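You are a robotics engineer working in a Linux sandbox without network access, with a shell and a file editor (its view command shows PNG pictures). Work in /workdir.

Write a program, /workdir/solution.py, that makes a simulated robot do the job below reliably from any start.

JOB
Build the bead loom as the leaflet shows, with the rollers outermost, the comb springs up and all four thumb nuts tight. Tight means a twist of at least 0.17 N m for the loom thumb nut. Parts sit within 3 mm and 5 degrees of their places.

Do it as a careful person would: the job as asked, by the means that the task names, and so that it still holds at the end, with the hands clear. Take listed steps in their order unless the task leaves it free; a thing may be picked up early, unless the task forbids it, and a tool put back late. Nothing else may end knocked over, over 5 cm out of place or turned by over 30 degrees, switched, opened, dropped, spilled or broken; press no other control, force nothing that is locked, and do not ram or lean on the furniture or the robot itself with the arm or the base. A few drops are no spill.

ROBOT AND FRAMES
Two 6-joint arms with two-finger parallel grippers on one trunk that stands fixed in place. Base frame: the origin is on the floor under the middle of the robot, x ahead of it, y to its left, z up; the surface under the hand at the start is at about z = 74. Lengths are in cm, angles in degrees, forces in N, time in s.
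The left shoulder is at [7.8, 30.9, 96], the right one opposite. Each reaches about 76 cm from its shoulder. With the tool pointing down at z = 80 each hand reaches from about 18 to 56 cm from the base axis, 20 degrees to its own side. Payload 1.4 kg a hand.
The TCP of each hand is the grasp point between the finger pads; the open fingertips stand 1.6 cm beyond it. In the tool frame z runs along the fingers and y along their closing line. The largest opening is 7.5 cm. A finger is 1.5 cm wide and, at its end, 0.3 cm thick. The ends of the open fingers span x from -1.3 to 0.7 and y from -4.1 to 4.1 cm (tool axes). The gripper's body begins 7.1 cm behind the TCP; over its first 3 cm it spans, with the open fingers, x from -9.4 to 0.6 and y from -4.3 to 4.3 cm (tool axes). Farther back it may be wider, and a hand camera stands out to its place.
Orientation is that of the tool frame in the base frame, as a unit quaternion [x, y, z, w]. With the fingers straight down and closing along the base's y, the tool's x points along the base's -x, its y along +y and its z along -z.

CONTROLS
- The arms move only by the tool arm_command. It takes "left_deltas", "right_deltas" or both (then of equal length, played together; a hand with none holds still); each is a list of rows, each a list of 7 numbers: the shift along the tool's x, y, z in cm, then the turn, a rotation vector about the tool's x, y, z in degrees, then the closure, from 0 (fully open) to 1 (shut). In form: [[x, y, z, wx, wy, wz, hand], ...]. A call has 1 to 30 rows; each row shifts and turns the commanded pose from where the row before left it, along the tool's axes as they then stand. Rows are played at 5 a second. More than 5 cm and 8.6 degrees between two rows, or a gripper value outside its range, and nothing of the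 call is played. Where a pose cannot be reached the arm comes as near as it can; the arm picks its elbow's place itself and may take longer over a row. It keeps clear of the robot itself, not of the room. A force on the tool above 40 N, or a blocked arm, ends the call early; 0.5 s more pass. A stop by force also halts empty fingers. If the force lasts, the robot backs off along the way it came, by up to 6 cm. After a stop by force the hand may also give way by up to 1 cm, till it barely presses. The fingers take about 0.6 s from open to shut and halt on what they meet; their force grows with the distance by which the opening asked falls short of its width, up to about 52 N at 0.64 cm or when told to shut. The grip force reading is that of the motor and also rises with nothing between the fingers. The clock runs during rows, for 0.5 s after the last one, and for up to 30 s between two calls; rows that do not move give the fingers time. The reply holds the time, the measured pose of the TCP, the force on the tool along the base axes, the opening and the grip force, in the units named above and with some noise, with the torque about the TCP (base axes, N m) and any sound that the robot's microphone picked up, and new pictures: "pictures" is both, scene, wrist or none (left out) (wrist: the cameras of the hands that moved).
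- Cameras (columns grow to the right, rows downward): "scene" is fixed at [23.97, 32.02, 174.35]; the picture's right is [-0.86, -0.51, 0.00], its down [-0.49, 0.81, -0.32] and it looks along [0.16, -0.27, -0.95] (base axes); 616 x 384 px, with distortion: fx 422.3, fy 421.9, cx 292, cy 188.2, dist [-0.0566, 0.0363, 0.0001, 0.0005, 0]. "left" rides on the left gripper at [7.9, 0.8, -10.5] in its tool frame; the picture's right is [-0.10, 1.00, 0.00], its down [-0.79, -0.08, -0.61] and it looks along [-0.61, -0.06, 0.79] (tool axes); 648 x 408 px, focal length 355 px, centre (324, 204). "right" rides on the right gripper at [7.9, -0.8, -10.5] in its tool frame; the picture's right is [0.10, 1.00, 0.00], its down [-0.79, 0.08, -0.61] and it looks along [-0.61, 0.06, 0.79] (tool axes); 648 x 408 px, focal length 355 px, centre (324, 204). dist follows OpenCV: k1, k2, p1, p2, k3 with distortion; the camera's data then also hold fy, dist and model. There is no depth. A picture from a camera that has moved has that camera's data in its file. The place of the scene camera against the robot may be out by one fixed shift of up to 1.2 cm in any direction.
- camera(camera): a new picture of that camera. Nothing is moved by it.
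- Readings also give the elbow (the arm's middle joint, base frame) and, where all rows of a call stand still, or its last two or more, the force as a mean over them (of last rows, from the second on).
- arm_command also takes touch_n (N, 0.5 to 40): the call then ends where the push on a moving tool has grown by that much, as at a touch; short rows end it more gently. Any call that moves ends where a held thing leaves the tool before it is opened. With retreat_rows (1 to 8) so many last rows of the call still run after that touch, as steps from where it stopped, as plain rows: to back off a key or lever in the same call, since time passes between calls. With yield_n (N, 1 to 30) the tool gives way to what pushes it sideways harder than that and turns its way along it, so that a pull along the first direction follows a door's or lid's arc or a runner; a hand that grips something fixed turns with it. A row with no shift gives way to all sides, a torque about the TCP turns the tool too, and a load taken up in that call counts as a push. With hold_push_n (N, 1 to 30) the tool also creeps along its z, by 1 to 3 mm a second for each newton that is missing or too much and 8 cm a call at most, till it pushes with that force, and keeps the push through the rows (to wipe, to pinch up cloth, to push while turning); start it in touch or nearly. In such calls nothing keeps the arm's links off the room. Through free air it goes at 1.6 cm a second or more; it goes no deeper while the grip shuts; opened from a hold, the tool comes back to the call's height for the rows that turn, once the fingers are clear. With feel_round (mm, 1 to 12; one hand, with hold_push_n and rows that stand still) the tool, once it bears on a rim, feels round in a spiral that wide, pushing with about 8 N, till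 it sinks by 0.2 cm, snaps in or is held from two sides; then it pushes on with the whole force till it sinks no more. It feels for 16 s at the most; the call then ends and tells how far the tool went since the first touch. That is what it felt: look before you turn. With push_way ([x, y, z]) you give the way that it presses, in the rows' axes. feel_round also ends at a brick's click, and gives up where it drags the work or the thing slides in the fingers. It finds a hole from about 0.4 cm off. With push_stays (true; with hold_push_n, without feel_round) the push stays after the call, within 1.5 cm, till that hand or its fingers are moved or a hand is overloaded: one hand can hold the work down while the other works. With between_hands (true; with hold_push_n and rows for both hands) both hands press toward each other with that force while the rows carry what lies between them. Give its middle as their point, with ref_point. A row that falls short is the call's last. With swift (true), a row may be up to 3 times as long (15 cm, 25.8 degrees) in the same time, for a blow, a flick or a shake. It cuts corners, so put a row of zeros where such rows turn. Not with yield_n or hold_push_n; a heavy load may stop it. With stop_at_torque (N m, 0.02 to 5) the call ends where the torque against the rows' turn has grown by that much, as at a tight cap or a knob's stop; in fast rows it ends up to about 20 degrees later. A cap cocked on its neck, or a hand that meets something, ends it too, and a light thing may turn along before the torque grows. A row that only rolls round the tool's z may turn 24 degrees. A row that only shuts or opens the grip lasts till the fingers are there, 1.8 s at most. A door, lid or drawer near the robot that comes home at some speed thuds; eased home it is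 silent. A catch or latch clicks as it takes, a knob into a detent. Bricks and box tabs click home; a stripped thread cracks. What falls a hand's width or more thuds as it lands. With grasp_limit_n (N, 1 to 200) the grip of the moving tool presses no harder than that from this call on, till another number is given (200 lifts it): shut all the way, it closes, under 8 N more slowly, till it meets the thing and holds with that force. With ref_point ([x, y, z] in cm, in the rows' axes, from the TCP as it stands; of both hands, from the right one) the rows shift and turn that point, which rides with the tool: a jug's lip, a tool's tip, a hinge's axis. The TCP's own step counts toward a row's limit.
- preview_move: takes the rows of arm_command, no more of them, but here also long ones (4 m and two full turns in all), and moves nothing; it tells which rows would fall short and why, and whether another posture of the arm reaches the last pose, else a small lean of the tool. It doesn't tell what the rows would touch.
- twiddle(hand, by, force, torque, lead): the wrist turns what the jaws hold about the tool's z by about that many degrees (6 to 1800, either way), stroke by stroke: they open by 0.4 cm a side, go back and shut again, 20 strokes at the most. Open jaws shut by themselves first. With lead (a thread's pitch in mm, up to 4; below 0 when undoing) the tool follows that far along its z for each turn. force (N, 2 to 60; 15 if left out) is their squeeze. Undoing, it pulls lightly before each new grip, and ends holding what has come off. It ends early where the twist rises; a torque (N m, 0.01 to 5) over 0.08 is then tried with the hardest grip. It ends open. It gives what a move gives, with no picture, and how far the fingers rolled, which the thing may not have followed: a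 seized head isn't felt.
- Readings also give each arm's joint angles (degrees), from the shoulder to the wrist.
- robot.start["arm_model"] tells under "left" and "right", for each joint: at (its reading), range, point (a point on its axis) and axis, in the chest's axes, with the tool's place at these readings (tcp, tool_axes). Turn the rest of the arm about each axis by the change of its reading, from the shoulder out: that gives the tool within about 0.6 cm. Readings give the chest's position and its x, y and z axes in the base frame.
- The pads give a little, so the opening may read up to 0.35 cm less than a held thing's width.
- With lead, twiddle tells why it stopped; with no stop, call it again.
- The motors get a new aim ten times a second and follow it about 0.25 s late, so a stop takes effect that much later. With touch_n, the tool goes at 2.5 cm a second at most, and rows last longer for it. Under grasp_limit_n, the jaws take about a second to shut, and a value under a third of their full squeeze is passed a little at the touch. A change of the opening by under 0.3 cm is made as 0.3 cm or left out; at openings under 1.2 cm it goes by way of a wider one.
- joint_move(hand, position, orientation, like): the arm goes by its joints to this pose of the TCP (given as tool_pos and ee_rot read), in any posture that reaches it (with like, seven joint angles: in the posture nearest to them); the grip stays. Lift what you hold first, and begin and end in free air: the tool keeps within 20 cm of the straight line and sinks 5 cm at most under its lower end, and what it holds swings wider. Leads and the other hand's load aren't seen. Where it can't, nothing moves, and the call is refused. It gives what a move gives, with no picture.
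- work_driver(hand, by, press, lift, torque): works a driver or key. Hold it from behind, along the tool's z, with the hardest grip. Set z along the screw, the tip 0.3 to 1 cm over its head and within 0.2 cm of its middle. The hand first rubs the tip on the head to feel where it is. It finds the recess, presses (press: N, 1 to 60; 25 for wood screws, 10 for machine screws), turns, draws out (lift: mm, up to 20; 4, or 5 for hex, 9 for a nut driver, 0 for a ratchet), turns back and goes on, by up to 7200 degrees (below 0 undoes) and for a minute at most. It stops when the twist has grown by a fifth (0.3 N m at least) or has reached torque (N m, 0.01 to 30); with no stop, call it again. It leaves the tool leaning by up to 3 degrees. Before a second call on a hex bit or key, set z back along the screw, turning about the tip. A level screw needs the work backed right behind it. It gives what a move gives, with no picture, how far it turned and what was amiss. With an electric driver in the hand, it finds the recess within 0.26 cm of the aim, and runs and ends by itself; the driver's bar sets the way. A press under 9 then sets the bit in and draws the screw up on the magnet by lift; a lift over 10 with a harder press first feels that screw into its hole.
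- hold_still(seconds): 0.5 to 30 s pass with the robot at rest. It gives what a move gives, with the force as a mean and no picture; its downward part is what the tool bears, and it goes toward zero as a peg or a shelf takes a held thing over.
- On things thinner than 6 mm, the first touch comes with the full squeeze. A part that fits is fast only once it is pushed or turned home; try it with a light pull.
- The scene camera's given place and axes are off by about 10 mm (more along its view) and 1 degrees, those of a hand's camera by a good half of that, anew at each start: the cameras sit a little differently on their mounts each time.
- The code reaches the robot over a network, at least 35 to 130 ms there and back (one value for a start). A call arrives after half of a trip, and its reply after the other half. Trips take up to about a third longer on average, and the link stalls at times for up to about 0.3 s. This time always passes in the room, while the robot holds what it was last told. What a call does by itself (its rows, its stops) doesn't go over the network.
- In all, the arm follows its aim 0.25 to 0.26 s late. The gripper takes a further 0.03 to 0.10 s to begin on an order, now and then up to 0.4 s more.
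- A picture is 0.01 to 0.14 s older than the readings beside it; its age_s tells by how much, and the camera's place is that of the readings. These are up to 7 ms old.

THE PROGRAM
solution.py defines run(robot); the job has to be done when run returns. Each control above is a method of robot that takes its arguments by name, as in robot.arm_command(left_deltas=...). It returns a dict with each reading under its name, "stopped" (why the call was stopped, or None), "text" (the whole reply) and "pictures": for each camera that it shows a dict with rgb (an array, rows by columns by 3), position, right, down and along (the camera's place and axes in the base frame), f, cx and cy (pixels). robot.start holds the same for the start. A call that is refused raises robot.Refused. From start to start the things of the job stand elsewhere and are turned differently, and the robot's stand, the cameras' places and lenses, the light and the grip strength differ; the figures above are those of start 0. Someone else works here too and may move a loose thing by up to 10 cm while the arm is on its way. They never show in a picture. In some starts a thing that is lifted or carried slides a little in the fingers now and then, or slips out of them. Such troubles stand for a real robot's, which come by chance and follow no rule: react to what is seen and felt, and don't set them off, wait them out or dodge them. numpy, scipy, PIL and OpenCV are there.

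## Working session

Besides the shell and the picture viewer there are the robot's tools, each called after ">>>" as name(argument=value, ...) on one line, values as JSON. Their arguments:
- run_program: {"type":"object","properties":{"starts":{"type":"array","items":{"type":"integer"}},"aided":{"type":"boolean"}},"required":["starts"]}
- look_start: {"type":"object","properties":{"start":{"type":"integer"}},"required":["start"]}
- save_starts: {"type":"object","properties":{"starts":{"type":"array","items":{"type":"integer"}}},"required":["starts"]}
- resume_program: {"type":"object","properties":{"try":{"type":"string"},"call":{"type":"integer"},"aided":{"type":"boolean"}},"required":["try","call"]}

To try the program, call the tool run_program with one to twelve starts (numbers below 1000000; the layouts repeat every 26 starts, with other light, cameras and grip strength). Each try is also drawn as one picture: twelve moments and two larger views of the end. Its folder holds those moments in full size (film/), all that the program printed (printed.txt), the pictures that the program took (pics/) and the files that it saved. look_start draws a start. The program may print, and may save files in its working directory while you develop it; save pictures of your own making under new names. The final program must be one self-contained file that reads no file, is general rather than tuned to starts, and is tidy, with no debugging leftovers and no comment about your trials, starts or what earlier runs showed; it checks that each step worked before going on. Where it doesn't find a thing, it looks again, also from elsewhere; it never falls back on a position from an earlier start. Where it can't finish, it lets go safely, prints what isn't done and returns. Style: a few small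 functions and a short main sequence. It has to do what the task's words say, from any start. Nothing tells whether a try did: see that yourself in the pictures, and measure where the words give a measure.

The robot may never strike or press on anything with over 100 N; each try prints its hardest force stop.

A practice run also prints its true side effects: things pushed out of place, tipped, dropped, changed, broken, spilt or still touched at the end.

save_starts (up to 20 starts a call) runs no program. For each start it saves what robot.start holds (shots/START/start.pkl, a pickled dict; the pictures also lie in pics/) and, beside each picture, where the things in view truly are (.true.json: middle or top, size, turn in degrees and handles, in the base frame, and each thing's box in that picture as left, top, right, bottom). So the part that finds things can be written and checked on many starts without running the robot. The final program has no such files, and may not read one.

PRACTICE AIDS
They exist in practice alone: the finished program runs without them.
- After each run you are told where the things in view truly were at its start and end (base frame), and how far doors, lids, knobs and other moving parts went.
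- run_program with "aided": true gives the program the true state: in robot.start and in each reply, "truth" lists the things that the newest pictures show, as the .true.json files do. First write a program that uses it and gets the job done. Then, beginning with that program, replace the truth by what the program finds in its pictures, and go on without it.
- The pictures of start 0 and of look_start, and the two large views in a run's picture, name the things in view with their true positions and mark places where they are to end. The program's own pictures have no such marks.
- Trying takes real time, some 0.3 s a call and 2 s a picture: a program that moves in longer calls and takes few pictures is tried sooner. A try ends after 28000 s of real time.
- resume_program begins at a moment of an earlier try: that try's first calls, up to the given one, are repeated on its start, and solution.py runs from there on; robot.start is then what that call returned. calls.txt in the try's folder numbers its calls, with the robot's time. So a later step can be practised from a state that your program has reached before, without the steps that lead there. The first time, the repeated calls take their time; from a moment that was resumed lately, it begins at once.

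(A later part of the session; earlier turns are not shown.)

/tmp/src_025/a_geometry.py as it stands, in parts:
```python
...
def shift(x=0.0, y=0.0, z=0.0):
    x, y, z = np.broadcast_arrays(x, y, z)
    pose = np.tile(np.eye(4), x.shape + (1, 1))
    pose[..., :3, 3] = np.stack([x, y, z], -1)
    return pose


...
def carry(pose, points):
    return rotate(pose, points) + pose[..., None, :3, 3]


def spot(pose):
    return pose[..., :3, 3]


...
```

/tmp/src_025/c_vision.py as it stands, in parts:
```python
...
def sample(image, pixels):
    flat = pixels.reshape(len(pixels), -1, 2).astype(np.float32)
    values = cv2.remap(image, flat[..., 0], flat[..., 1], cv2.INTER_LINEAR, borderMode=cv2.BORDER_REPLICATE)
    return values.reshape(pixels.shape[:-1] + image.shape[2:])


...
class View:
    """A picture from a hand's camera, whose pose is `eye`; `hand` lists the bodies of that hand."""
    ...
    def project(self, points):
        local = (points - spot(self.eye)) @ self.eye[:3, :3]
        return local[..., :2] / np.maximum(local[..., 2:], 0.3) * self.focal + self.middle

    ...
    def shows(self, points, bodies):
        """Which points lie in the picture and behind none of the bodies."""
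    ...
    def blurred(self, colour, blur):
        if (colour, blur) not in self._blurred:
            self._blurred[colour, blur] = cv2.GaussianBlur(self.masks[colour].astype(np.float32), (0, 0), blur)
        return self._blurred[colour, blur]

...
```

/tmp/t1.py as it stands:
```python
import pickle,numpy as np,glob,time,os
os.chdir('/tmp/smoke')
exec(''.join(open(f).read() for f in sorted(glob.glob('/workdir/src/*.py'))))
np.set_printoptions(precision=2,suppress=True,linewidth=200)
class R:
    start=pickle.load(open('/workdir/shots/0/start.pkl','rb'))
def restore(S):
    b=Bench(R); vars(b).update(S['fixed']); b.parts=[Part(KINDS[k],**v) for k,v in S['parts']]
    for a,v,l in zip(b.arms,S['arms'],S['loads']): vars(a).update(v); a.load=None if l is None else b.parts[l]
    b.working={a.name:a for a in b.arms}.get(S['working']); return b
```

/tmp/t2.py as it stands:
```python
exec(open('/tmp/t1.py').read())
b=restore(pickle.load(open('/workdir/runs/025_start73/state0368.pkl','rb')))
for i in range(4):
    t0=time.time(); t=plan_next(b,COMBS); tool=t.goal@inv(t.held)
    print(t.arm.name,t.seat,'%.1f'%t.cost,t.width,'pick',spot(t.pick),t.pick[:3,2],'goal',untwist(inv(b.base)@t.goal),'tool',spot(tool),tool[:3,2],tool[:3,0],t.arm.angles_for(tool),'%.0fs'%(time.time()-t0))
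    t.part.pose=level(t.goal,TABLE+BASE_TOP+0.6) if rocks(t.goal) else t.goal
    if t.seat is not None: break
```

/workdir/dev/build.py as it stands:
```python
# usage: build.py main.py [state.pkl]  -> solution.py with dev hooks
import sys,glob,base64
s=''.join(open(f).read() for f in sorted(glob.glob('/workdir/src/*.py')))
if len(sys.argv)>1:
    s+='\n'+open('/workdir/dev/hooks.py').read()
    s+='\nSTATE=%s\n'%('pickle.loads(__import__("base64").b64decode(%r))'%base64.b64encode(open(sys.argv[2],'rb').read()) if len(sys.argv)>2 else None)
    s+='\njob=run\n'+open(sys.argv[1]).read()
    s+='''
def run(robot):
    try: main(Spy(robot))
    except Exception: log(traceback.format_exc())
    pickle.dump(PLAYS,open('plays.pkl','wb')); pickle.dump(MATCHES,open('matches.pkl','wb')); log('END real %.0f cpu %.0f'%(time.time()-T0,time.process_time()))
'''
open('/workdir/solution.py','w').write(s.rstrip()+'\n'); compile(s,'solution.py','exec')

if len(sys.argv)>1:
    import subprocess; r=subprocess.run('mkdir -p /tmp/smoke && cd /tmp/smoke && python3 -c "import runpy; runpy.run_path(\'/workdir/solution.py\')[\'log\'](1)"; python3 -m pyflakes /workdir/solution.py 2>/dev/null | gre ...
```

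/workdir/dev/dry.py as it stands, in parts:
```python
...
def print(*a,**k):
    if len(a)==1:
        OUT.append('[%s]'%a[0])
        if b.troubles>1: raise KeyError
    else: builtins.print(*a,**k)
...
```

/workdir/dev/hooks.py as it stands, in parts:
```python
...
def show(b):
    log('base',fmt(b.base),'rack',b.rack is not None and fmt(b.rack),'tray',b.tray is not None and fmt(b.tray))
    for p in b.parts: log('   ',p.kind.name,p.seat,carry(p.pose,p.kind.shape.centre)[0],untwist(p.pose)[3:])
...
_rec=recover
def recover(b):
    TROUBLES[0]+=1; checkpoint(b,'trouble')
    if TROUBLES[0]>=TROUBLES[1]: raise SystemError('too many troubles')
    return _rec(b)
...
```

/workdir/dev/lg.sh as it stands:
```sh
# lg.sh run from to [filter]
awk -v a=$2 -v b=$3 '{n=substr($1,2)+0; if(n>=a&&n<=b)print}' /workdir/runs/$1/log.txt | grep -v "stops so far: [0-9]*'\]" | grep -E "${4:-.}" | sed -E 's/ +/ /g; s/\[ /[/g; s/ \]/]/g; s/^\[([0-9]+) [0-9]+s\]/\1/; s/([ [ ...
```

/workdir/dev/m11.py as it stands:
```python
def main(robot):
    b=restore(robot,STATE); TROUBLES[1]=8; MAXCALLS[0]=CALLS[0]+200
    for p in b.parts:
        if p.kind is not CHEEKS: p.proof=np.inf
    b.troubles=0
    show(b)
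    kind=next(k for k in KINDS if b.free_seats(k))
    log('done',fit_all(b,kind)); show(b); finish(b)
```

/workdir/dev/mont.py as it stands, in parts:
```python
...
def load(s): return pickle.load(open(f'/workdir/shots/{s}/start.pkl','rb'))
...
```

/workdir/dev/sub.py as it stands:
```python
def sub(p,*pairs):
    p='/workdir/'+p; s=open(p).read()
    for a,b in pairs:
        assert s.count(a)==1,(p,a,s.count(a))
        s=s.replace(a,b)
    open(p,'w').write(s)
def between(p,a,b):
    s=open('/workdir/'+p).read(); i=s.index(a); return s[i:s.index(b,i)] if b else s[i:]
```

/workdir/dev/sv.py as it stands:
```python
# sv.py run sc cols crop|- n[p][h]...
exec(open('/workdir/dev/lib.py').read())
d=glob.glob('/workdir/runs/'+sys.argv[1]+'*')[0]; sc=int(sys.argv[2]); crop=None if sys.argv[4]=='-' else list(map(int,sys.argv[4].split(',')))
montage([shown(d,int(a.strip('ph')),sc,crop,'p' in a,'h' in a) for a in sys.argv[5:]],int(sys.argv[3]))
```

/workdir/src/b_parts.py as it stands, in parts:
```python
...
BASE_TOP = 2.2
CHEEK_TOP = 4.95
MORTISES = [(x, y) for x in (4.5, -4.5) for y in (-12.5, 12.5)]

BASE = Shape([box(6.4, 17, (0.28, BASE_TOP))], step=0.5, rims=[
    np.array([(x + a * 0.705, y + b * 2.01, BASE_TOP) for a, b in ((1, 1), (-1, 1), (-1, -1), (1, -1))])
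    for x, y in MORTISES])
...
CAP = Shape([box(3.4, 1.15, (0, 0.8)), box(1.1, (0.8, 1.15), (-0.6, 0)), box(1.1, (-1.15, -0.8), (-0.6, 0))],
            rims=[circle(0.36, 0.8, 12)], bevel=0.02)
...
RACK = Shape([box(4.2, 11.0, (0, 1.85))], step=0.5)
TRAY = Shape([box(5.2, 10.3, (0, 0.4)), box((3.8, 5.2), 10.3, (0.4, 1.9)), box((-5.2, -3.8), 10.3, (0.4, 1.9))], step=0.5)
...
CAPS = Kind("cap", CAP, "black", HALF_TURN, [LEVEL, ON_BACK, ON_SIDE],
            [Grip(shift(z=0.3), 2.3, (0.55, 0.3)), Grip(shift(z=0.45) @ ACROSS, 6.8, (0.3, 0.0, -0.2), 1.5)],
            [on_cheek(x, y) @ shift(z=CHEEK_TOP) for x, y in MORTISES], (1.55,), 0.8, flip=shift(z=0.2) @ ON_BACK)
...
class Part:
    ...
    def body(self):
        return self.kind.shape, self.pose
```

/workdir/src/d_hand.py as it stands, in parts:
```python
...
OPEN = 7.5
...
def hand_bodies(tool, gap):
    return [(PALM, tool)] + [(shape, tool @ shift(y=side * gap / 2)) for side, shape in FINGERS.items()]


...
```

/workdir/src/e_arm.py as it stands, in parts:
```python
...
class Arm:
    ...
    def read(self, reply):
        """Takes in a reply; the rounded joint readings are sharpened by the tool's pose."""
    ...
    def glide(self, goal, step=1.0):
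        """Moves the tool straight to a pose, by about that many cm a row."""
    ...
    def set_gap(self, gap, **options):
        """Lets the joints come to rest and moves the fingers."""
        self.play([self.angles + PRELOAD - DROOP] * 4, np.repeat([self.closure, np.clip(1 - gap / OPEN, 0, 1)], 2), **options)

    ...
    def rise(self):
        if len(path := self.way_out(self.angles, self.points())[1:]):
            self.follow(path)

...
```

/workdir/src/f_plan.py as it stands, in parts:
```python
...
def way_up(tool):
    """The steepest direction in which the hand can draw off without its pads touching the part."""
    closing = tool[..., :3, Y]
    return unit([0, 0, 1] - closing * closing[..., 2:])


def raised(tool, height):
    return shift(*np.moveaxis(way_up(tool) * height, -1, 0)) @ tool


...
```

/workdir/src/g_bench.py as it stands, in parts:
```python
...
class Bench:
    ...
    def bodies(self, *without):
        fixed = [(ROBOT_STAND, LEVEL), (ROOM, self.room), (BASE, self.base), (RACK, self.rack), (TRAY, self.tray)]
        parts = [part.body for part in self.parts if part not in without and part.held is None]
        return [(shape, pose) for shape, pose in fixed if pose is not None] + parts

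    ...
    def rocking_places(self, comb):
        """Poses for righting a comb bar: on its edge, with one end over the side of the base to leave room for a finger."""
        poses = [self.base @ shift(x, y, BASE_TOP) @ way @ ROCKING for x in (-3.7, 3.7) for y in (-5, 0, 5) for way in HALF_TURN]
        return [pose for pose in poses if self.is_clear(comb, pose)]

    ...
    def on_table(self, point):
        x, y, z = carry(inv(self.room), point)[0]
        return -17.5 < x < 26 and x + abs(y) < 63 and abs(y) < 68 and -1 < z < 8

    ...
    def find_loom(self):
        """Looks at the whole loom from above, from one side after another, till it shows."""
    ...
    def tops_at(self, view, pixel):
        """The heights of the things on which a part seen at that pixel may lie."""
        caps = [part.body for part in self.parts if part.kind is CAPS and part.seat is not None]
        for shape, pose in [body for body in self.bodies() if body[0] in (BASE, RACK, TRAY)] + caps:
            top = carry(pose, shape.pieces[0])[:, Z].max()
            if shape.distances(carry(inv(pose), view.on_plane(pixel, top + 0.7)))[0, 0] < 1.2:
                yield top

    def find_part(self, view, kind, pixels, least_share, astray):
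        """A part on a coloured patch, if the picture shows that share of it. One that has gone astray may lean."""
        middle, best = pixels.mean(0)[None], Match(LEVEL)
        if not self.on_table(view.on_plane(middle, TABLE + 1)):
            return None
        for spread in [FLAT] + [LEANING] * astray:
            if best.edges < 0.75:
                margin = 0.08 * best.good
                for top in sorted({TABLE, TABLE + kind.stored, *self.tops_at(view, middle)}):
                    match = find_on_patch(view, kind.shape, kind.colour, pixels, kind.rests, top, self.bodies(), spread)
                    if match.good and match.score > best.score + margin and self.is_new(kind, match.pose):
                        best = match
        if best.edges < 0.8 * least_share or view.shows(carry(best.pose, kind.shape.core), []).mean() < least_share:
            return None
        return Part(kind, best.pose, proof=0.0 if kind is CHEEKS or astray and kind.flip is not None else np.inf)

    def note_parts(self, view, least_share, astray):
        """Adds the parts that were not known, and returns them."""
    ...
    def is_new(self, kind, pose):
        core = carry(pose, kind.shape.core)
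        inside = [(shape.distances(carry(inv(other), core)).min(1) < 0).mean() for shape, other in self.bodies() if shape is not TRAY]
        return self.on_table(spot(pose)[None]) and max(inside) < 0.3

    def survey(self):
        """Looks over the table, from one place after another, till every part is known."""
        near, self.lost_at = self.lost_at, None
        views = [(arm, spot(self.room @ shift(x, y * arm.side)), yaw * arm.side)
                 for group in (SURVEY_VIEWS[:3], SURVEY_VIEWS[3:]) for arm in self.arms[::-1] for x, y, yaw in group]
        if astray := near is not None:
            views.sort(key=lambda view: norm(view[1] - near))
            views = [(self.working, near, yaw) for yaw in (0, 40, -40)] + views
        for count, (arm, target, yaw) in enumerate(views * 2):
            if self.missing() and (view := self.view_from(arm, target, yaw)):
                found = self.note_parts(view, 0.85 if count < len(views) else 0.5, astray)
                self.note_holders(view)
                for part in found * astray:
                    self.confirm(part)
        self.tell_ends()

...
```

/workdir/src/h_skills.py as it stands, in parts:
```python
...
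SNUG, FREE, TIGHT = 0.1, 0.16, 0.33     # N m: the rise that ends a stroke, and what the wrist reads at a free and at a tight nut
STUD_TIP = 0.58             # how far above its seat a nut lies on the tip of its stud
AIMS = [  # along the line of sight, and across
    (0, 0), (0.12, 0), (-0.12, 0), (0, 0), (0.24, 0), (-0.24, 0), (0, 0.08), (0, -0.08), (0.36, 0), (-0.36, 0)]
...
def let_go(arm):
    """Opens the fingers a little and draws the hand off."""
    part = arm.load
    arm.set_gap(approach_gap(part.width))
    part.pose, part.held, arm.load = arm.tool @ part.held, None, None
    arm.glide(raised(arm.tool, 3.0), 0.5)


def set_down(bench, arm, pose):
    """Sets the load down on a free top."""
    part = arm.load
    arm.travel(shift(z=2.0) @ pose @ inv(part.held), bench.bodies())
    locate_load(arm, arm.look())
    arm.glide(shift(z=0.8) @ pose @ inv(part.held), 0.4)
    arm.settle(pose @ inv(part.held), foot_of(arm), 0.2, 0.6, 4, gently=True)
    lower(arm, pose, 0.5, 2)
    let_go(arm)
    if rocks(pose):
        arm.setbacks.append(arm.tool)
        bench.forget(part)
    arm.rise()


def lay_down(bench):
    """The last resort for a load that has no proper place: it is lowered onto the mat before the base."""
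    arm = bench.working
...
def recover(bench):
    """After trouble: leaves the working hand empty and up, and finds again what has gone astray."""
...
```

```bash
cd /workdir && W=190 bash dev/lg.sh 027_start73 368 430 | head -60; cat /tmp/odd1.txt | cut -c1-250
```

```text
368 base [39.76 5.71 74. . . -.69] rack [46.31 35.9 74.06 . -.04 117.23] tray [34.23 -26.07 74. -. . -.48]
368 roller 1 [39.94 20.21 79.15] [.54 90. -.54]
368 comb bar 0 [39.64 -4.79 80.7] [. . -.69]
368 cap None [57.93 -24.38 74.69] [-.13 -.03 -77.27]
368 cap None [54.27 21.53 74.69] [-.2 -.16 -89.06]
368 cap None [56.39 14.11 74.68] [-.1 .13 53.79]
368 thumb nut None [24.61 -13.18 74.69] [.02 -. -16.33]
368 thumb nut None [51.06 -28.14 74.69] [.02 -.01 -117.62]
368 thumb nut None [54.08 -17.3 74.7] [.03 -.02 -100.76]
368 thumb nut None [56.23 -33.95 74.69] [-.01 . 59.62]
368 cap None [53.07 -9.53 74.69] [-.05 -.03 89.43]
368 cheek 3 [35.42 18.27 78.71] [. . 89.31]
368 cheek 2 [35.11 -6.73 78.71] [-. -. -90.69]
368 cheek 1 [44.42 18.16 78.71] [. . 89.31]
368 cheek 0 [44.11 -6.84 78.71] [-. -. -90.69]
368 roller 0 [39.59 -8.78 79.15] [.54 90. -.54]
368 comb bar None [48.62 -41.39 74.59] [72.13 -64.61 -64.59]
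368 PLAN_NEXT
368 PLAN_REGRIP
368 plan comb bar right seat None cost 37.4 w 1.0 pick [48.13 -36.51 75.84] [-. -. -1.] put z [.01 .94 -.34]
368 TAKE
371 v0 COMB n68 e0.85 c1.00 at [49.19 -41.22 74.62] d [.02 .1 .02] [.01 -.03 -.26]
373 v1 COMB n69 e0.74 c1.00 at [49.17 -41.31 74.6] d [-.01 -.08 -.02] [.03 -. .22]
373 v1 COMB n70 e0.76 c1.00 at [49.2 -41.25 74.48] d [.01 -.03 -.14] [1.1 -.09 .49]
374 settle in 1 miss [.13 .16 -.34 -.18 -.25 -.11]
376 settle in 1 miss [.08 .02 .02 -.19 -.49 -.24]
380 v2 COMB n74 e0.57 c1.00 at [47.46 -41.28 76.76] d [-.06 . -.04] [-.02 -.09 .38]
380 v2 COMB n73 e0.64 c1.00 at [47.42 -41.45 76.58] d [-.1 -.17 -.22] [-2.02 .26 .09]
380 v2 COMB n74 e0.82 c1.00 at [47.46 -41.2 76.4] d [-.06 .09 -.41] [.27 -.2 -.35]
380 taken F [.9 .2 -.4] gap .85 lag [.02 -.36 -.24 -.55 .49 .47]
380 CHECKPOINT taken real 33 cpu 5
380 SET_DOWN
383 v3 COMB n74 e0.73 c1.00 at [43.61 10.64 78.85] d [. -.01 -.] [.02 -.04 .01]
383 v3 COMB n74 e0.78 c1.00 at [43.58 10.57 78.88] d [-.03 -.07 .02] [.04 -.07 .05]
383 v3 COMB n74 e0.80 c1.00 at [43.56 10.51 78.9] d [-.05 -.13 .04] [.09 .11 .71]
383 v3 COMB n74 e0.82 c1.00 at [43.54 10.43 78.92] d [-.07 -.21 .07] [.29 .3 1.65]
386 settle in 2 miss [.05 .14 -.83 -.05 .58 .27]
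386 LOWER off [.21 . .83] [.05 -.58 -.27]
386 pulse h .83 xy [.21 .] [.05 -.58 -.27] F [.7 .6 -.5]
387 sink h .33 xy [.06 -.07] [-.24 -.1 -.32] F [-1.1 -1.5 .6]
388 bear h -.34 xy [-.04 -.26] [-.55 .37 -.44] F [-.1 -.4 2.7]
389 press h -.38 xy [.03 -.2] [-.52 .23 -.38] F [-4. -2.6 1.9]
389 LET_GO
395 v4 patch COMB 1770 n51 e0.76 c1.00 [44.82 10.07 74.6 -.01 -.01 4.06]
395 v4 patch COMB 1770 n121 e0.81 c1.00 [44.14 9.76 75.36 .2 . -177.7]
395 v4 patch COMB 1770 n135 e0.59 c1.00 [43.18 9.02 76.78 . .11 2.36]
395 v4 patch COMB 1770 n54 e0.91 c1.00 [44.45 9.97 74.84 6.15 -.35 -178.19]
395 v4 patch COMB 1770 n103 e0.78 c1.00 [44.15 9.74 75.36 3.04 .76 -177.82]
395 v4 patch COMB 1770 n134 e0.74 c1.00 [43.17 9.06 76.78 5.91 .51 2.15]
397 v5 patch COMB 2279 n38 e0.58 c1.00 [43.72 11.04 74.61 .01 -.02 4.48]
397 v5 patch COMB 2279 n105 e0.62 c1.00 [43.44 10.49 75.36 .16 .04 -177.61]
397 v5 patch COMB 2279 n116 e0.63 c1.00 [43.15 9.17 76.77 .03 .03 2.82]
397 v5 patch COMB 2279 n52 e0.94 c1.00 [43.58 11.02 74.83 2.77 -4.79 -1.62]
397 v5 patch COMB 2279 n102 e0.66 c1.00 [43.41 10.34 75.58 -5.43 -7.46 179.5]
397 v5 patch COMB 2279 n117 e0.74 c1.00 [43.16 9.36 76.61 1.59 6.06 -178.03]
400 v6 patch COMB 3278 n39 e0.56 c1.00 [43.74 7.3 74.61 -.01 -.04 1.24]
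400 v6 patch COMB 3278 n105 e0.57 c1.00 [43.52 7.79 75.36 -. -.09 -178.27]
400 v6 patch COMB 3278 n117 e0.73 c1.00 [43.08 8.83 76.78 -.04 . 1.78]
400 v6 patch COMB 3278 n59 e0.88 c1.00 [43.59 7.4 74.96 8.31 -1.06 -173.]
400 v6 patch COMB 3278 n101 e0.65 c1.00 [43.36 8. 75.74 6.75 -4.83 -174.75]
12 | comb bar | 1 | [ 60. -32.] | 7s | r w1.0 lean 8/8 up[-0.  1.  0.] c38 | r w1.0 lean 0/70 up[-0.   0.3  0.9] c32 | q[ 23.  78.  55.  -1.  60. -51.] | l w1.2 lean 0/0 up[0. 0. 1.] c2
6 | comb bar | 1 | [ 53. -20.] | 6s | r w1.0 lean 8/8 up[-0.  1.  0.] c38 | l w1.0 lean 0/70 up[-0.   0.3  0.9] c32 | q[-16.  73.  63.   5. -65.  41.] | r w1.2 lean 8/8 up[-0.  0.  1.] c3
3 | comb bar | 1 | [ 45. -35.] | 2s | r w1.0 lean 0/70 up[0.  0.3 0.9] c35 | q[ 34.  71.  72. -22.  52. -63.] | l w1.2 lean 0/0 up[0. 0. 1.] c2
11 | comb bar | 1 | [58. -3.] | 7s | r w1.0 lean 38/38 up[-0.  1.  0.] c45 | l w1.0 lean 0/70 up[-0.   0.3  0.9] c33 | q[-12.  83.  41.  26. -67.  31.] | l w1.2 lean 15/15 up[0. 0. 1.] c4
23 | thumb nut | 1 | [ 47. -43.] | 47s | r w2.4 lean 45/45 up[0.8 0.6 0. ] c19 | r w2.4 lean 12/12 up[0.5 0.9 0. ] c12 | r w2.4 lean 45/45 up[0. 0. 1.] c8
11 | thumb nut | 2 | [35. 24.] | 24s | l w2.4 lean 15/15 up[0. 1. 0.] c12 | r w2.4 lean 45/45 up[-0. -0.  1.] c9 | l w2.4 lean 0/0 up[-0.  0.  1.] c0
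22 | thumb nut | 1 | [32. -9.] | 57s | r w2.4 lean 45/45 up[-0.  1.  0.] c19 | r w2.4 lean 12/12 up[-0.3  0.9  0. ] c12 | r w2.4 lean 45/45 up[-0. -0.  1.] c7 | l w2.4 lean 0/0 up[0. 0. 1.] c0
16 | thumb nut | 2 | [ 41. -35.] | 23s | r w2.4 lean 22/22 up[ 0.  1. -0.] c12 | l w2.4 lean 52/38 up[-0.  0.  1.] c8 | l w2.4 lean 0/0 up[0. 0. 1.] c0
19 | cap | 1 | [57. 12.] | 4s | no way to bring a cap to its place
6 | cap | 2 | [35. 24.] | 6s | l w6.8 lean 8/8 up[-0.  1.  0.] c15 | l w6.8 lean 38/53 up[0. 0. 1.] c9 | l w2.3 lean 0/0 up[-0. -0.  1.] c0
20 | cheek | 1 | [ 52. -12.] | 5s | r w6.8 lean 15/15 up[-0.  1.  0.] c12 | l w6.8 lean 38/52 up[ 0. -0.  1.] c8 | r w1.4 lean 0/0 up[-0.  0.  1.] c0
```

```bash
cd /workdir && W=170 bash dev/lg.sh 027_start73 400 460 | tail -n +5 | head -48; python3 dev/sv.py 027_start73 1 2 - 3p 4p 6p 7
```

```text
400 v6 patch COMB 3278 n101 e0.65 c1.00 [43.36 8. 75.74 6.75 -4.83 -174.75]
400 v6 patch COMB 3278 n115 e0.74 c1.00 [43.08 8.76 76.75 .6 -3.59 -177.89]
400 PLAN_NEXT
400 plan comb bar left seat 1 cost .3 w 1.2 pick [43.08 8.83 78.48] [-. -. -1.] put z [. -. -1.]
400 TAKE
403 v7 COMB n162 e0.93 c1.00 at [43.08 8.92 76.74] d [.01 .09 -.03] [-.02 .12 .33]
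405 v8 COMB n162 e0.94 c1.00 at [43.12 8.98 76.71] d [.03 .06 -.04] [-.03 .2 -.02]
410 settle in 5 miss [.23 -. -.2 .45 .94 -.15]
418 settle in 7 miss [.01 .02 .2 .79 2.21 -.28]
422 v9 COMB n121 e0.97 c1.00 at [42.75 9.36 79.01] d [-.01 . .03] [-.06 .07 .14]
422 taken F [-.8 -.4 -.5] gap 1.1 lag [-.01 -.41 -.24 -.54 .53 .51]
422 CHECKPOINT taken real 155 cpu 22
422 PUT
424 v10 COMB n121 e0.89 c1.00 at [40.05 16.07 83.8] d [. . .01] [-.01 -.01 .01]
424 v10 FRAME n163 e0.87 c0.92 at [39.72 4.87 73.96] d [-.04 -.84 -.04] [.02 -. -.19]
426 v11 COMB n120 e0.92 c1.00 at [40.16 15.36 82.64] d [. . .01] [-.01 -. .06]
426 v11 FRAME n167 e0.86 c1.00 at [39.75 4.86 74.] d [.02 -.01 -.] [-.06 -.07 .]
432 settle in 6 miss [-.02 -. -.43 .18 -.02 -.01]
433 v12 COMB n120 e0.91 c1.00 at [40.1 15.27 82.17] d [-. -. .01] [-.01 -. .03]
433 v12 FRAME n145 e0.90 c0.98 at [39.7 4.84 73.99] d [-.05 -.02 -.01] [-.05 -.11 -.17]
433 settle in 0 miss [-.05 .01 -.44 .16 .02 -.16]
433 LOWER off [.21 -.08 2.04] [-.16 -.02 .16]
433 rest h 2.04 xy [.21 -.08] [-.16 -.02 .16] F [1. -.6 -1.2]
434 sink h 1.28 xy [-.05 .09] [.19 1.18 .27] F [-1.6 .8 .6]
435 press h .61 xy [-.21 -.05] [.03 .69 .08] F [1.2 -.7 .9]
437 v13 COMB n120 e0.92 c1.00 at [39.71 15.39 80.74] d [-.01 . -.] [-.01 .04 .02]
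437 v13 FRAME n157 e0.92 c0.98 at [39.72 4.85 73.97] d [.02 .01 -.03] [-.06 -.15 .03]
437 rest h .63 xy [-.18 .03] [-.01 .76 .17] F [-.2 .4 -.8]
438 v14 COMB n121 e0.89 c1.00 at [39.72 15.37 80.74] d [-. . .] [-. .02 .01]
438 v14 FRAME n156 e0.91 c1.00 at [39.71 4.83 73.97] d [-.01 -.02 -.03] [-.05 -.15 -.03]
443 settle in 5 miss [-. .02 -.39 .31 .23 .11]
444 v15 COMB n120 e0.92 c1.00 at [40.05 15.26 81.11] d [-. -. .01] [-.01 -.01 -.01]
444 v15 FRAME n146 e0.84 c0.99 at [39.65 4.78 73.98] d [-.06 -.05 -.02] [-.1 -.05 -.09]
444 settle in 0 miss [-.03 -.03 -.39 .24 .34 .03]
444 LOWER off [.19 -.03 .99] [-.24 -.34 -.03]
444 rest h .99 xy [.19 -.03] [-.24 -.34 -.03] F [-.8 .1 .]
445 sink h .35 xy [-.01 .2] [.11 .57 .19] F [-1.7 -.5 .8]
446 press h .03 xy [.09 .07] [-.13 .06 .23] F [1. -.5 4.1]
447 press h .02 xy [.08 .11] [-.14 .08 .27] F [1.3 -.6 5.8]
448 press h -.08 xy [.05 .09] [-.06 .1 .16] F [1.7 . 9.]
449 v16 COMB n121 e0.93 c1.00 at [39.89 15.35 80.16] d [-.01 -. -.] [-. .03 .08]
449 v16 FRAME n148 e0.93 c1.00 at [39.7 4.84 73.99] d [.05 .06 -.01] [-.06 -.14 .14]
449 rest h .03 xy [.02 .01] [-.12 .19 .02] F [-.3 .4 2.1]
449 LET_GO
454 v17 FRAME n439 e0.95 c0.99 at [39.61 4.78 74.01] d [-.09 -.05 .01] [.11 .08 -.06]
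454 v17 COMB n129 e0.86 c1.00 at [39.81 15.26 80.23] d [-. -.01 .05] [.06 -.3 -.1]
454 CHECKPOINT put real 219 cpu 26
454 done True
```

View /workdir/view/a.png

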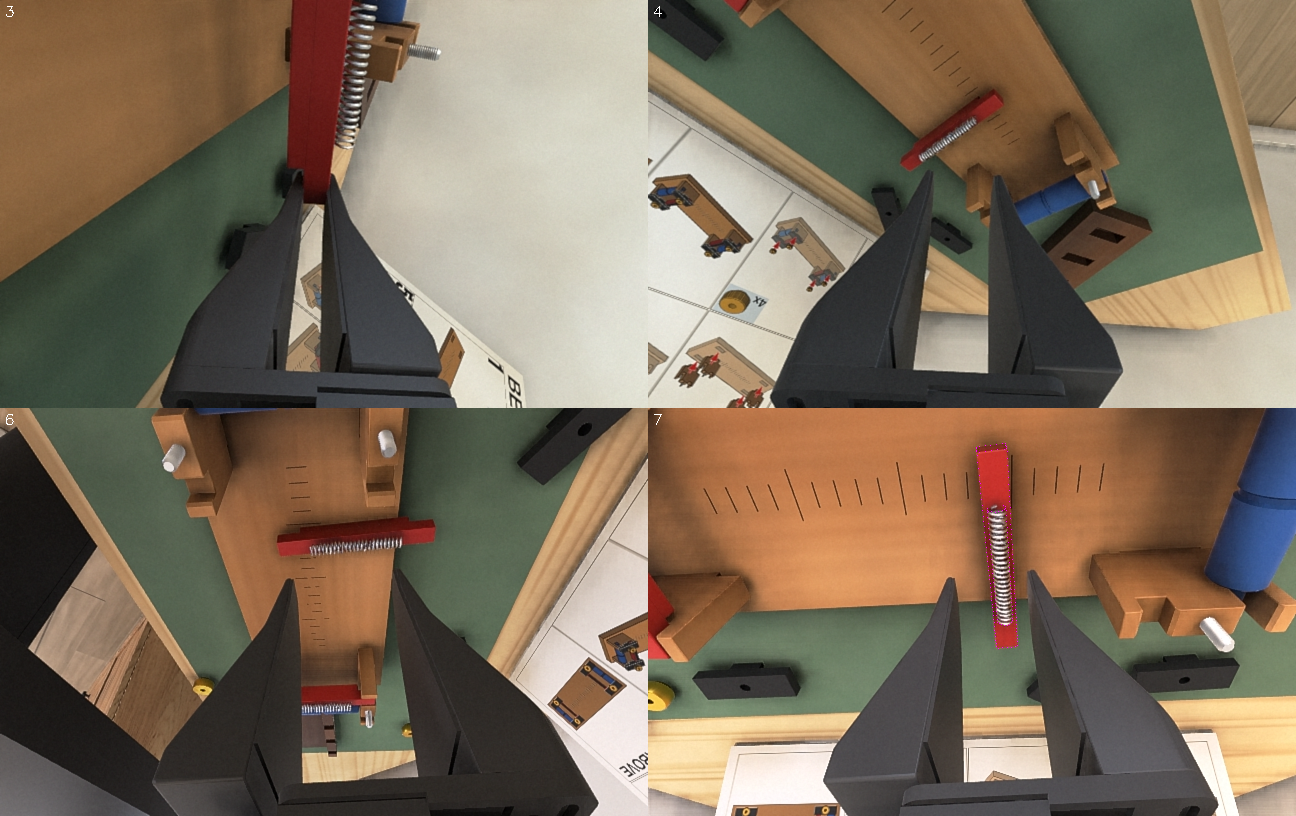

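```bash
cd /workdir && python3 - <<'E'
exec(open('dev/sub.py').read())
sub('src/g_bench.py',("for y in (-5, 0, 5) for way","for y in (-6.3, 6.3) for way"))
sub('src/h_skills.py',("    arm.glide(raised(arm.tool, 3.0), 0.5)\n","    arm.glide(raised(arm.tool, 1.5 + 1.5 * way_up(arm.tool)[Z]), 0.5)\n"))
E
python3 /tmp/t2.py; W=150 bash dev/lg.sh 025_start75 990 1025 'PRINT|plan |TROUBLE|CHECK|RECOVER' | tail; sed -i 's/CALLS\[0\]+200/CALLS[0]+330/' dev/m11.py; python3 dev/build.py dev/m11.py runs/025_start75/state1020.pkl
```

```text
right None 36.3 1.0 pick [ 48.17 -36.35  75.83] [-0.03 -0.13 -0.99] goal [  3.7    6.3    2.97   0.    31.26 177.27] tool [48.59 10.91 77.86] [-0.12  0.93 -0.34] [-0.99 -0.11  0.04] [ 29.69  84.41  42.19   7.13  60.64 -51.66] 3s
left 1 0.2 1.2 pick [43.54 11.97 78.25] [ 0. -0. -1.] goal [   0.     10.5     6.15    0.      0.   -180.  ] tool [39.89 16.21 81.6 ] [ 0. -0. -1.] [-1.    0.01 -0.  ] [-17.84  36.52  94.63  47.68  -1.47  17.35] 0s
1005 CHECKPOINT tight real 2649 cpu 121
1005 plan thumb nut right seat 0 cost 3.8 w 2.4 pick [62.93 -26.96 76.07] [.5 .06 -.87] put z [.09 .49 -.87]
1018 CHECKPOINT taken real 2674 cpu 123
1020 TROUBLE in put stopped in row 24 (right hand): the held thing left the tool; the commanded pose is now the measured one
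1020 PRINT thumb nut: stopped in row 24 (right hand): the held thing left the tool; the commanded pose is now the measured one
1020 CHECKPOINT trouble real 2679 cpu 123
1020 RECOVER
```

>>> resume_program(try="025_start75", call=1020)

```text
start 75: the program ran to its end; ended at 1907 s after 3 calls; force stops 0; side effects: none; picture: runs/028_start75/film.png
truly, at the start (base frame, cm): loom base middle [47.3, 7.1, 75.1], turned -90.0 degrees; loom cheek middle [37.3, 34.3, 78.5], turned -91.0 degrees; saddle cap middle [60.1, 29.0, 74.7], turned 37.0 degrees; loom cheek middle [42.8, 34.3, 78.5], turned 89.0 degrees; saddle cap middle [60.2, 13.4, 74.7], turned -113.0 degrees; loom cheek middle [48.3, 34.2, 78.5], turned -91.0 degrees; saddle cap middle [62.1, 3.3, 74.7], turned -107.0 degrees; loom cheek middle [53.8, 34.1, 78.5], turned -91.0 degrees; saddle cap middle [63.3, -6.9, 74.7], turned -116.0 degrees; warp roller middle [42.4, -16.6, 75.9], turned -94.0 degrees; comb bar middle [34.4, -23.9, 75.2], turned 179.0 degrees; warp roller middle [51.8, -35.8, 75.2], turned -32.0 degrees; comb bar middle [39.1, -34.4, 75.5], turned -178.0 degrees; loom thumb nut middle [61.0, -34.2, 74.7], turned 164.0 degrees; loom thumb nut middle [63.3, -16.0, 74.7], turned 18.0 degrees; loom thumb nut middle [64.1, -26.5, 74.7], turned 67.0 degrees
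truly, at the end (base frame, cm): loom base middle [47.2, 7.1, 75.1], turned -90.0 degrees; loom cheek middle [51.8, -5.4, 78.7], turned -90.0 degrees; saddle cap middle [42.7, 19.6, 81.3], turned -90.0 degrees; loom cheek middle [51.7, 19.6, 78.7], turned 90.0 degrees; saddle cap middle [51.7, 19.7, 81.3], turned 90.0 degrees; loom cheek middle [42.8, -5.4, 78.7], turned -90.0 degrees; saddle cap middle [51.8, -5.4, 81.3], turned -90.0 degrees; loom cheek middle [42.7, 19.6, 78.7], turned 90.0 degrees; saddle cap middle [42.8, -5.5, 81.3], turned -90.0 degrees; warp roller middle [47.2, 21.6, 79.2], turned -90.0 degrees; comb bar middle [47.1, 17.6, 80.8], turned -90.0 degrees; warp roller middle [47.4, -7.4, 79.2], turned 90.0 degrees; comb bar middle [47.3, -3.4, 80.8], turned 90.0 degrees; loom thumb nut middle [42.7, 19.6, 82.7], turned 86.0 degrees; loom thumb nut middle [51.7, 19.6, 82.7], turned 11.0 degrees; loom thumb nut middle [51.8, -5.4, 83.3], turned 146.0 degrees
```

```bash
cd /workdir; tail -25 runs/028_start75/log.txt | cut -c1-200
```

```text
       [0., 0., 1., 0.],
       [0., 0., 0., 1.]]), width=2.4, reaches=(0.4, 0.2, 0.0), cost=0.0)], seats=[array([[  1.  ,   0.  ,   0.  ,   4.5 ],
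       [  0.  ,   1.  ,   0.  , -12.5 ],
       [  0.  ,   0.  ,   1.  ,   8.65],
       [  0.  ,   0.  ,   0.  ,   1.  ]]), array([[ 1.  ,  0.  ,  0.  ,  4.5 ],
       [ 0.  ,  1.  ,  0.  , 12.5 ],
       [ 0.  ,  0.  ,  1.  ,  8.65],
       [ 0.  ,  0.  ,  0.  ,  1.  ]]), array([[  1.  ,   0.  ,   0.  ,  -4.5 ],
       [  0.  ,   1.  ,   0.  , -12.5 ],
       [  0.  ,   0.  ,   1.  ,   8.65],
       [  0.  ,   0.  ,   0.  ,   1.  ]]), array([[ 1.  ,  0.  ,  0.  , -4.5 ],
       [ 0.  ,  1.  ,  0.  , 12.5 ],
       [ 0.  ,  0.  ,  1.  ,  8.65],
       [ 0.  ,  0.  ,  0.  ,  1.  ]])], entries=(0.8,), drop=0.8, within=0.06, push=8.0, proud=0.85, stored=0.0, flip=array([[ 1.,  0.,  0.,  0.],
       [ 0., -1., -0.,  0.],
       [ 0.,  0., -1.,  0.],
       [ 0.,  0.,  0.,  1.]])), pose=array([[ -0.39,   0.92,   0.01,  63.55],
       [ -0.92,  -0.39,   0.  , -27.2 ],
       [  0.01,  -0.01,   1.  ,  76.64],
       [  0.  ,   0.  ,   0.  ,   1.  ]]), seat=None, held=array([[ 0.43, -0.75, -0.51,  0.13],
       [-0.87, -0.5 , -0.  ,  0.  ],
       [-0.25,  0.44, -0.86,  1.82],
       [ 0.  ,  0.  ,  0.  ,  1.  ]]), width=2.28, proof=inf, tight=False) is not in list

[1023 1907s] END real 2374 cpu 4
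```

```bash
cd /workdir && python3 - <<'E'
exec(open('dev/sub.py').read())
sub('dev/m11.py',("    show(b)\n    kind","    recover(b)\n    kind"))
E
python3 dev/build.py dev/m11.py runs/025_start75/state1020.pkl
```

```text
(no output)
```

>>> resume_program(try="025_start75", call=1020)

```text
start 75: the program ran to its end; ended at 2912 s after 267 calls; force stops 0; side effects: none; picture: runs/029_start75/film.png
truly, at the start (base frame, cm): loom base middle [47.3, 7.1, 75.1], turned -90.0 degrees; loom cheek middle [37.3, 34.3, 78.5], turned -91.0 degrees; saddle cap middle [60.1, 29.0, 74.7], turned 37.0 degrees; loom cheek middle [42.8, 34.3, 78.5], turned 89.0 degrees; saddle cap middle [60.2, 13.4, 74.7], turned -113.0 degrees; loom cheek middle [48.3, 34.2, 78.5], turned -91.0 degrees; saddle cap middle [62.1, 3.3, 74.7], turned -107.0 degrees; loom cheek middle [53.8, 34.1, 78.5], turned -91.0 degrees; saddle cap middle [63.3, -6.9, 74.7], turned -116.0 degrees; warp roller middle [42.4, -16.6, 75.9], turned -94.0 degrees; comb bar middle [34.4, -23.9, 75.2], turned 179.0 degrees; warp roller middle [51.8, -35.8, 75.2], turned -32.0 degrees; comb bar middle [39.1, -34.4, 75.5], turned -178.0 degrees; loom thumb nut middle [61.0, -34.2, 74.7], turned 164.0 degrees; loom thumb nut middle [63.3, -16.0, 74.7], turned 18.0 degrees; loom thumb nut middle [64.1, -26.5, 74.7], turned 67.0 degrees
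truly, at the end (base frame, cm): loom base middle [47.2, 7.1, 75.1], turned -90.0 degrees; loom cheek middle [51.8, -5.4, 78.7], turned -90.0 degrees; saddle cap middle [42.7, 19.6, 81.3], turned -90.0 degrees; loom cheek middle [51.7, 19.6, 78.7], turned 90.0 degrees; saddle cap middle [51.7, 19.7, 81.3], turned 90.0 degrees; loom cheek middle [42.8, -5.4, 78.7], turned -90.0 degrees; saddle cap middle [51.8, -5.4, 81.3], turned -90.0 degrees; loom cheek middle [42.7, 19.6, 78.7], turned 90.0 degrees; saddle cap middle [42.8, -5.5, 81.3], turned -90.0 degrees; warp roller middle [47.2, 21.6, 79.2], turned -90.0 degrees; comb bar middle [47.1, 17.6, 80.8], turned -90.0 degrees; warp roller middle [47.4, -7.4, 79.2], turned 90.0 degrees; comb bar middle [47.3, -3.4, 80.8], turned 90.0 degrees; loom thumb nut middle [42.7, 19.6, 82.7], turned 86.0 degrees; loom thumb nut middle [51.7, 19.6, 82.7], turned 11.0 degrees; loom thumb nut middle [51.8, -5.4, 83.3], turned 146.0 degrees
```

```bash
cd /workdir; W=170 bash dev/lg.sh 029_start75 1020 1060 | head -70; W=150 bash dev/lg.sh 029_start75 1060 1400 'PRINT|plan |TROUBLE|done' | head -30
```

```text
1020 CHECKPOINT trouble real 0 cpu 1
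1020 RECOVER
1024 v0 FRAME n227 e0.95 c0.98 at [47.05 6.91 74.01] d [-.11 -.12 .01] [-.02 .03 .14]
1026 v1 patch NUT 207 n16 e1.00 c0.88 [59.48 -2.51 75.18 89.06 15.12 15.12]
1026 v1 patch NUT 207 n20 e0.95 c0.95 [52.15 -5.46 82.66 . .01 -128.37]
1028 v2 patch NUT 187 n17 e0.94 c0.85 [55.72 2.91 74.7 179.9 -5.77 .01]
1028 v2 patch NUT 187 n19 e1.00 c0.85 [51.85 -5.27 82.66 -. . -41.76]
1030 v3 patch NUT 335 n17 e0.88 c0.98 [60.26 -8.34 75.18 88.37 -20.04 -20.04]
1030 v3 patch NUT 335 n26 e0.81 c0.93 [52.24 -5.89 82.65 -.04 -.02 175.63]
1032 v4 patch NUT 818 n0 e0.00 c0.00 [. . . . . .]
1032 v4 patch NUT 818 n23 e0.96 c0.90 [53.95 2.35 76.91 .01 .01 -33.]
1032 v4 patch NUT 818 n77 e0.68 c1.00 [51.61 -5. 82.66 .03 -.1 123.96]
1036 v5 patch NUT 624 n19 e0.74 c1.00 [53.03 -21.46 75.19 33.25 107.7 107.73]
1036 v5 patch NUT 624 n72 e0.86 c0.98 [51.59 -6.88 82.68 -.03 .16 151.96]
1036 v5 patch NUT 624 n37 e0.68 c1.00 [53.37 -22.67 74.9 -79.06 -153.33 -10.88]
1036 v5 patch NUT 624 n81 e0.88 c0.98 [51.57 -6.62 82.81 -1.93 3.92 163.18]
1040 v6 NUT n88 e0.00 c0.00 at [53.03 -21.46 75.19] d [. . .] [. . -.]
1042 v7 NUT n92 e0.00 c0.00 at [53.03 -21.46 75.19] d [. . .] [. . -.]
1044 v8 NUT n86 e0.00 c0.00 at [53.03 -21.46 75.19] d [. . .] [. . -.]
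1046 v9 NUT n96 e0.00 c0.00 at [53.03 -21.46 75.19] d [. . .] [. . -.]
1048 v10 NUT n96 e0.00 c0.00 at [53.03 -21.46 75.19] d [. . .] [. . -.]
1048 PLAN_NEXT
1048 PLAN_REGRIP
1048 plan thumb nut right seat None cost 11.6 w 2.4 pick [52.95 -21.21 76.36] [.07 -.2 -.98] put z [.11 -.07 -.99]
1048 TAKE
1051 v11 NUT n88 e0.00 c0.00 at [53.03 -21.46 75.19] d [. . .] [. . -.]
1051 v11 NUT n88 e0.00 c0.00 at [53.03 -21.46 75.19] d [. . .] [. . -.]
1051 TROUBLE in take the thumb nut is not where it was
1051 PRINT thumb nut: the thumb nut is not where it was
1051 CHECKPOINT trouble real 140 cpu 34
1051 RECOVER
1056 v12 FRAME n235 e0.95 c0.99 at [47.03 6.94 74.03] d [-.02 .03 .03] [.07 .02 -.02]
1058 v13 patch NUT 643 n51 e0.49 c1.00 [60.24 3.14 74.69 .01 .02 99.69]
1058 v13 patch NUT 643 n78 e0.85 c0.99 [52.02 -5.16 82.66 .11 -.02 -42.]
1058 v13 patch NUT 643 n60 e0.58 c0.99 [60.52 3.44 74.97 9.53 5.7 -32.63]
1058 v13 patch NUT 643 n78 e0.90 c0.98 [52. -5.2 82.73 -1.52 -4.94 101.1]
1088 plan thumb nut right seat 0 cost 2.0 w 2.4 pick [53.55 -23.76 76.31] [.02 .26 -.97] put z [.07 .38 -.92]
1092 TROUBLE in take the thumb nut is not where it was
1092 PRINT thumb nut: the thumb nut is not where it was
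1151 plan thumb nut right seat None cost 13.6 w 2.4 pick [52.33 -19.63 76.36] [.13 -. -.99] put z [.07 .11 -.99]
1154 TROUBLE in take the thumb nut is not where it was
1154 PRINT thumb nut: the thumb nut is not where it was
1187 plan thumb nut right seat None cost 24.5 w 2.4 pick [60.85 -14.19 76.48] [.3 -.03 -.95] put z [.29 .25 -.92]
1190 TROUBLE in take the thumb nut is not where it was
1190 PRINT thumb nut: the thumb nut is not where it was
1212 plan thumb nut left seat None cost 14.5 w 2.4 pick [52.35 .57 78.58] [.3 -.16 -.94] put z [.07 .11 -.99]
1216 TROUBLE in take the thumb nut is not where it was
1216 PRINT thumb nut: the thumb nut is not where it was
1241 plan thumb nut right seat None cost 23.6 w 2.4 pick [56.74 -5.64 75.71] [.07 .71 -.7] put z [.53 -.31 -.79]
1244 TROUBLE in take the thumb nut is not where it was
1244 PRINT thumb nut: the thumb nut is not where it was
1284 plan thumb nut right seat None cost 15.6 w 2.4 pick [52.32 -20.23 76.36] [.13 -.01 -.99] put z [.07 .11 -.99]
1287 TROUBLE in take the thumb nut lies otherwise than it seemed
1287 PRINT thumb nut: the thumb nut lies otherwise than it seemed
```

```bash
cd /workdir && python3 dev/sv.py 029_start75 1 2 - 1p 4p 5p 13p
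```

```text
(no output)
```

View /workdir/view/a.png

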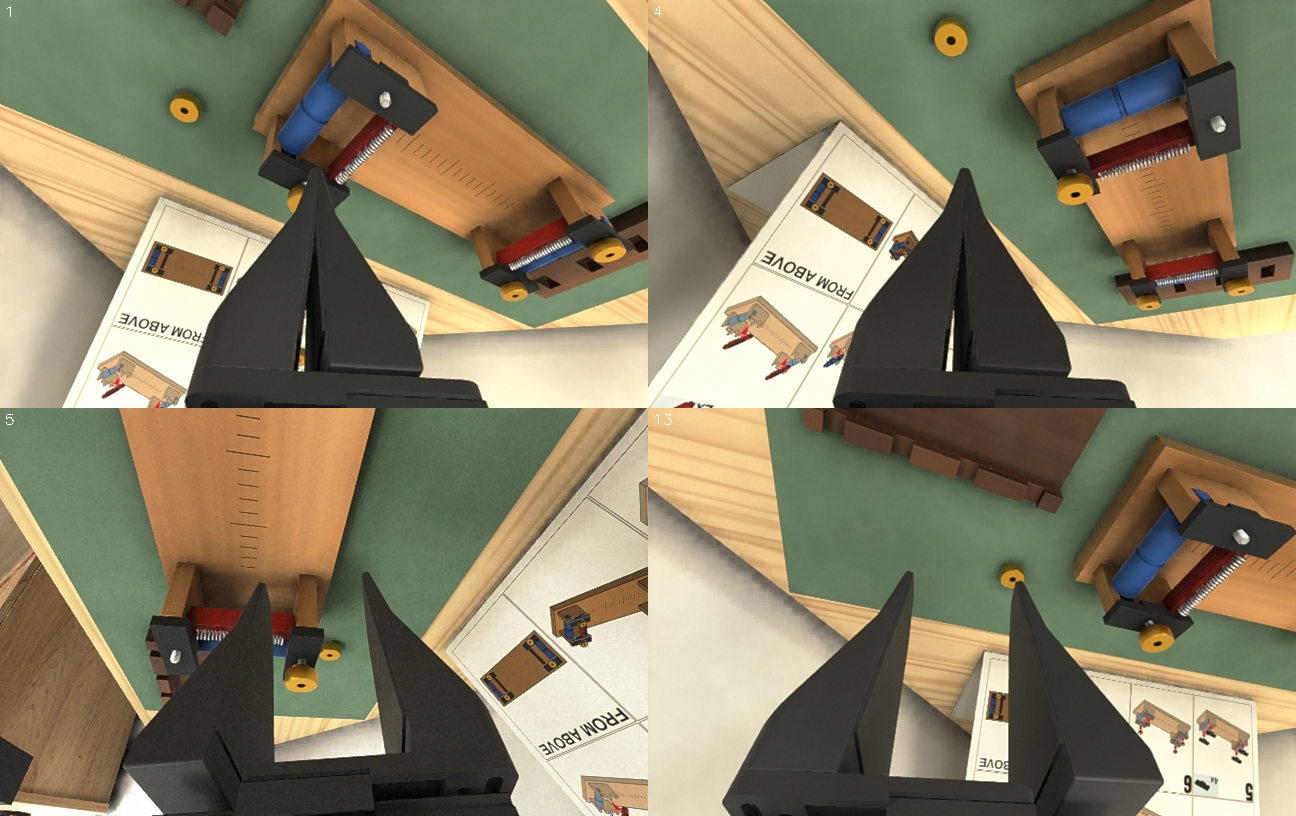

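```bash
cd /workdir && python3 - <<'E'
exec(open('dev/sub.py').read())
sub('src/g_bench.py',("and -1 < z < 8","and -1 < z < 11"),
('''        caps = [part.body for part in self.parts if part.kind is CAPS and part.seat is not None]
        for shape, pose in [body for body in self.bodies() if body[0] in (BASE, RACK, TRAY)] + caps:
''','''        caps = [(CAP, shift(z=z) @ part.pose) for part in self.parts if part.kind is CAPS and part.seat is not None for z in (0, STUD_TIP)]
        for shape, pose in [body for body in self.bodies() if body[0] in (BASE, RACK, TRAY)] + caps:
'''),
('''                    if match.good and match.score > best.score + margin and self.is_new(kind, match.pose):
                        best = match
''','''                    if match.good and match.score > best.score + margin and self.is_new(kind, match.pose):
                        best = best if astray and self.shows_through(view, kind, match.pose) else match
'''),
('''    def survey(self):''','''    def shows_through(self, view, kind, pose):
        """Whether a part's colour shows where other things would hide it: then it lies nearer than that pose."""
        core = carry(pose, kind.shape.core)
        coloured = sample(view.blurred(kind.colour, 0.5), view.project(core)) > 0.5
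        return (coloured & ~view.shows(core, self.bodies())).mean() > 0.4

    def survey(self):'''))
sub('src/h_skills.py',("STUD_TIP = 0.58             # how far above its seat a nut lies on the tip of its stud\n",""),
('''    arm.rise()
    bench.find_loom()
''','''    arm.rise()
    if arm.load is None:
        arm.set_gap(OPEN)
    bench.find_loom()
'''))
sub('src/b_parts.py',("CHEEK_TOP = 4.95\n","CHEEK_TOP = 4.95\nSTUD_TIP = 0.58     # how far above its seat a nut lies on the tip of its stud\n"))
E
cat >> /tmp/t1.py <<'E'
def view(run,n):
    d=pickle.load(open('/workdir/runs/%s/v%03d.pkl'%(run,n),'rb')); p=dict(d['pic']); p['rgb']=cv2.imdecode(p['rgb'],1)
    return View(p,d['eye'],hand_bodies(d['tool'],d['gap']),d['mat'])
E
cat > /tmp/t3.py <<'E'
exec(open('/tmp/t1.py').read())
S=pickle.load(open('/workdir/runs/025_start75/state1020.pkl','rb'))
for n in (1,2,3,4,5,6,7,13,14,15,16):
    b=restore(S); a=b.working; b.parts.remove(a.load); a.load=None
    t0=time.time(); f=b.note_parts(view('029_start75',n),0.85,True); print(n,[(spot(p.pose),p.pose[2,:3]) for p in f],'%.0fs'%(time.time()-t0))
E
python3 /tmp/t3.py
```

```text
1 [] 1s
2 [] 1s
3 [] 2s
4 [(array([51.49, -5.66, 83.23]), array([ 0., -0.,  1.]))] 3s
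5 [(array([51.49, -5.74, 83.24]), array([ 0., -0.,  1.]))] 2s
6 [(array([51.43, -5.86, 83.23]), array([ 0., -0.,  1.]))] 4s
7 [(array([51.34, -5.97, 83.26]), array([-0.,  0.,  1.]))] 5s
13 [(array([51.49, -5.77, 83.23]), array([ 0., -0.,  1.]))] 2s
14 [] 0s
15 [(array([51.57, -5.76, 83.24]), array([-0., -0.,  1.]))] 4s
16 [(array([51.46, -5.79, 83.23]), array([ 0., -0.,  1.]))] 3s
```

```bash
cd /workdir && sed -i 's/CALLS\[0\]+330/CALLS[0]+130/' dev/m11.py; python3 dev/build.py dev/m11.py runs/025_start75/state1020.pkl
```

```text
(no output)
```

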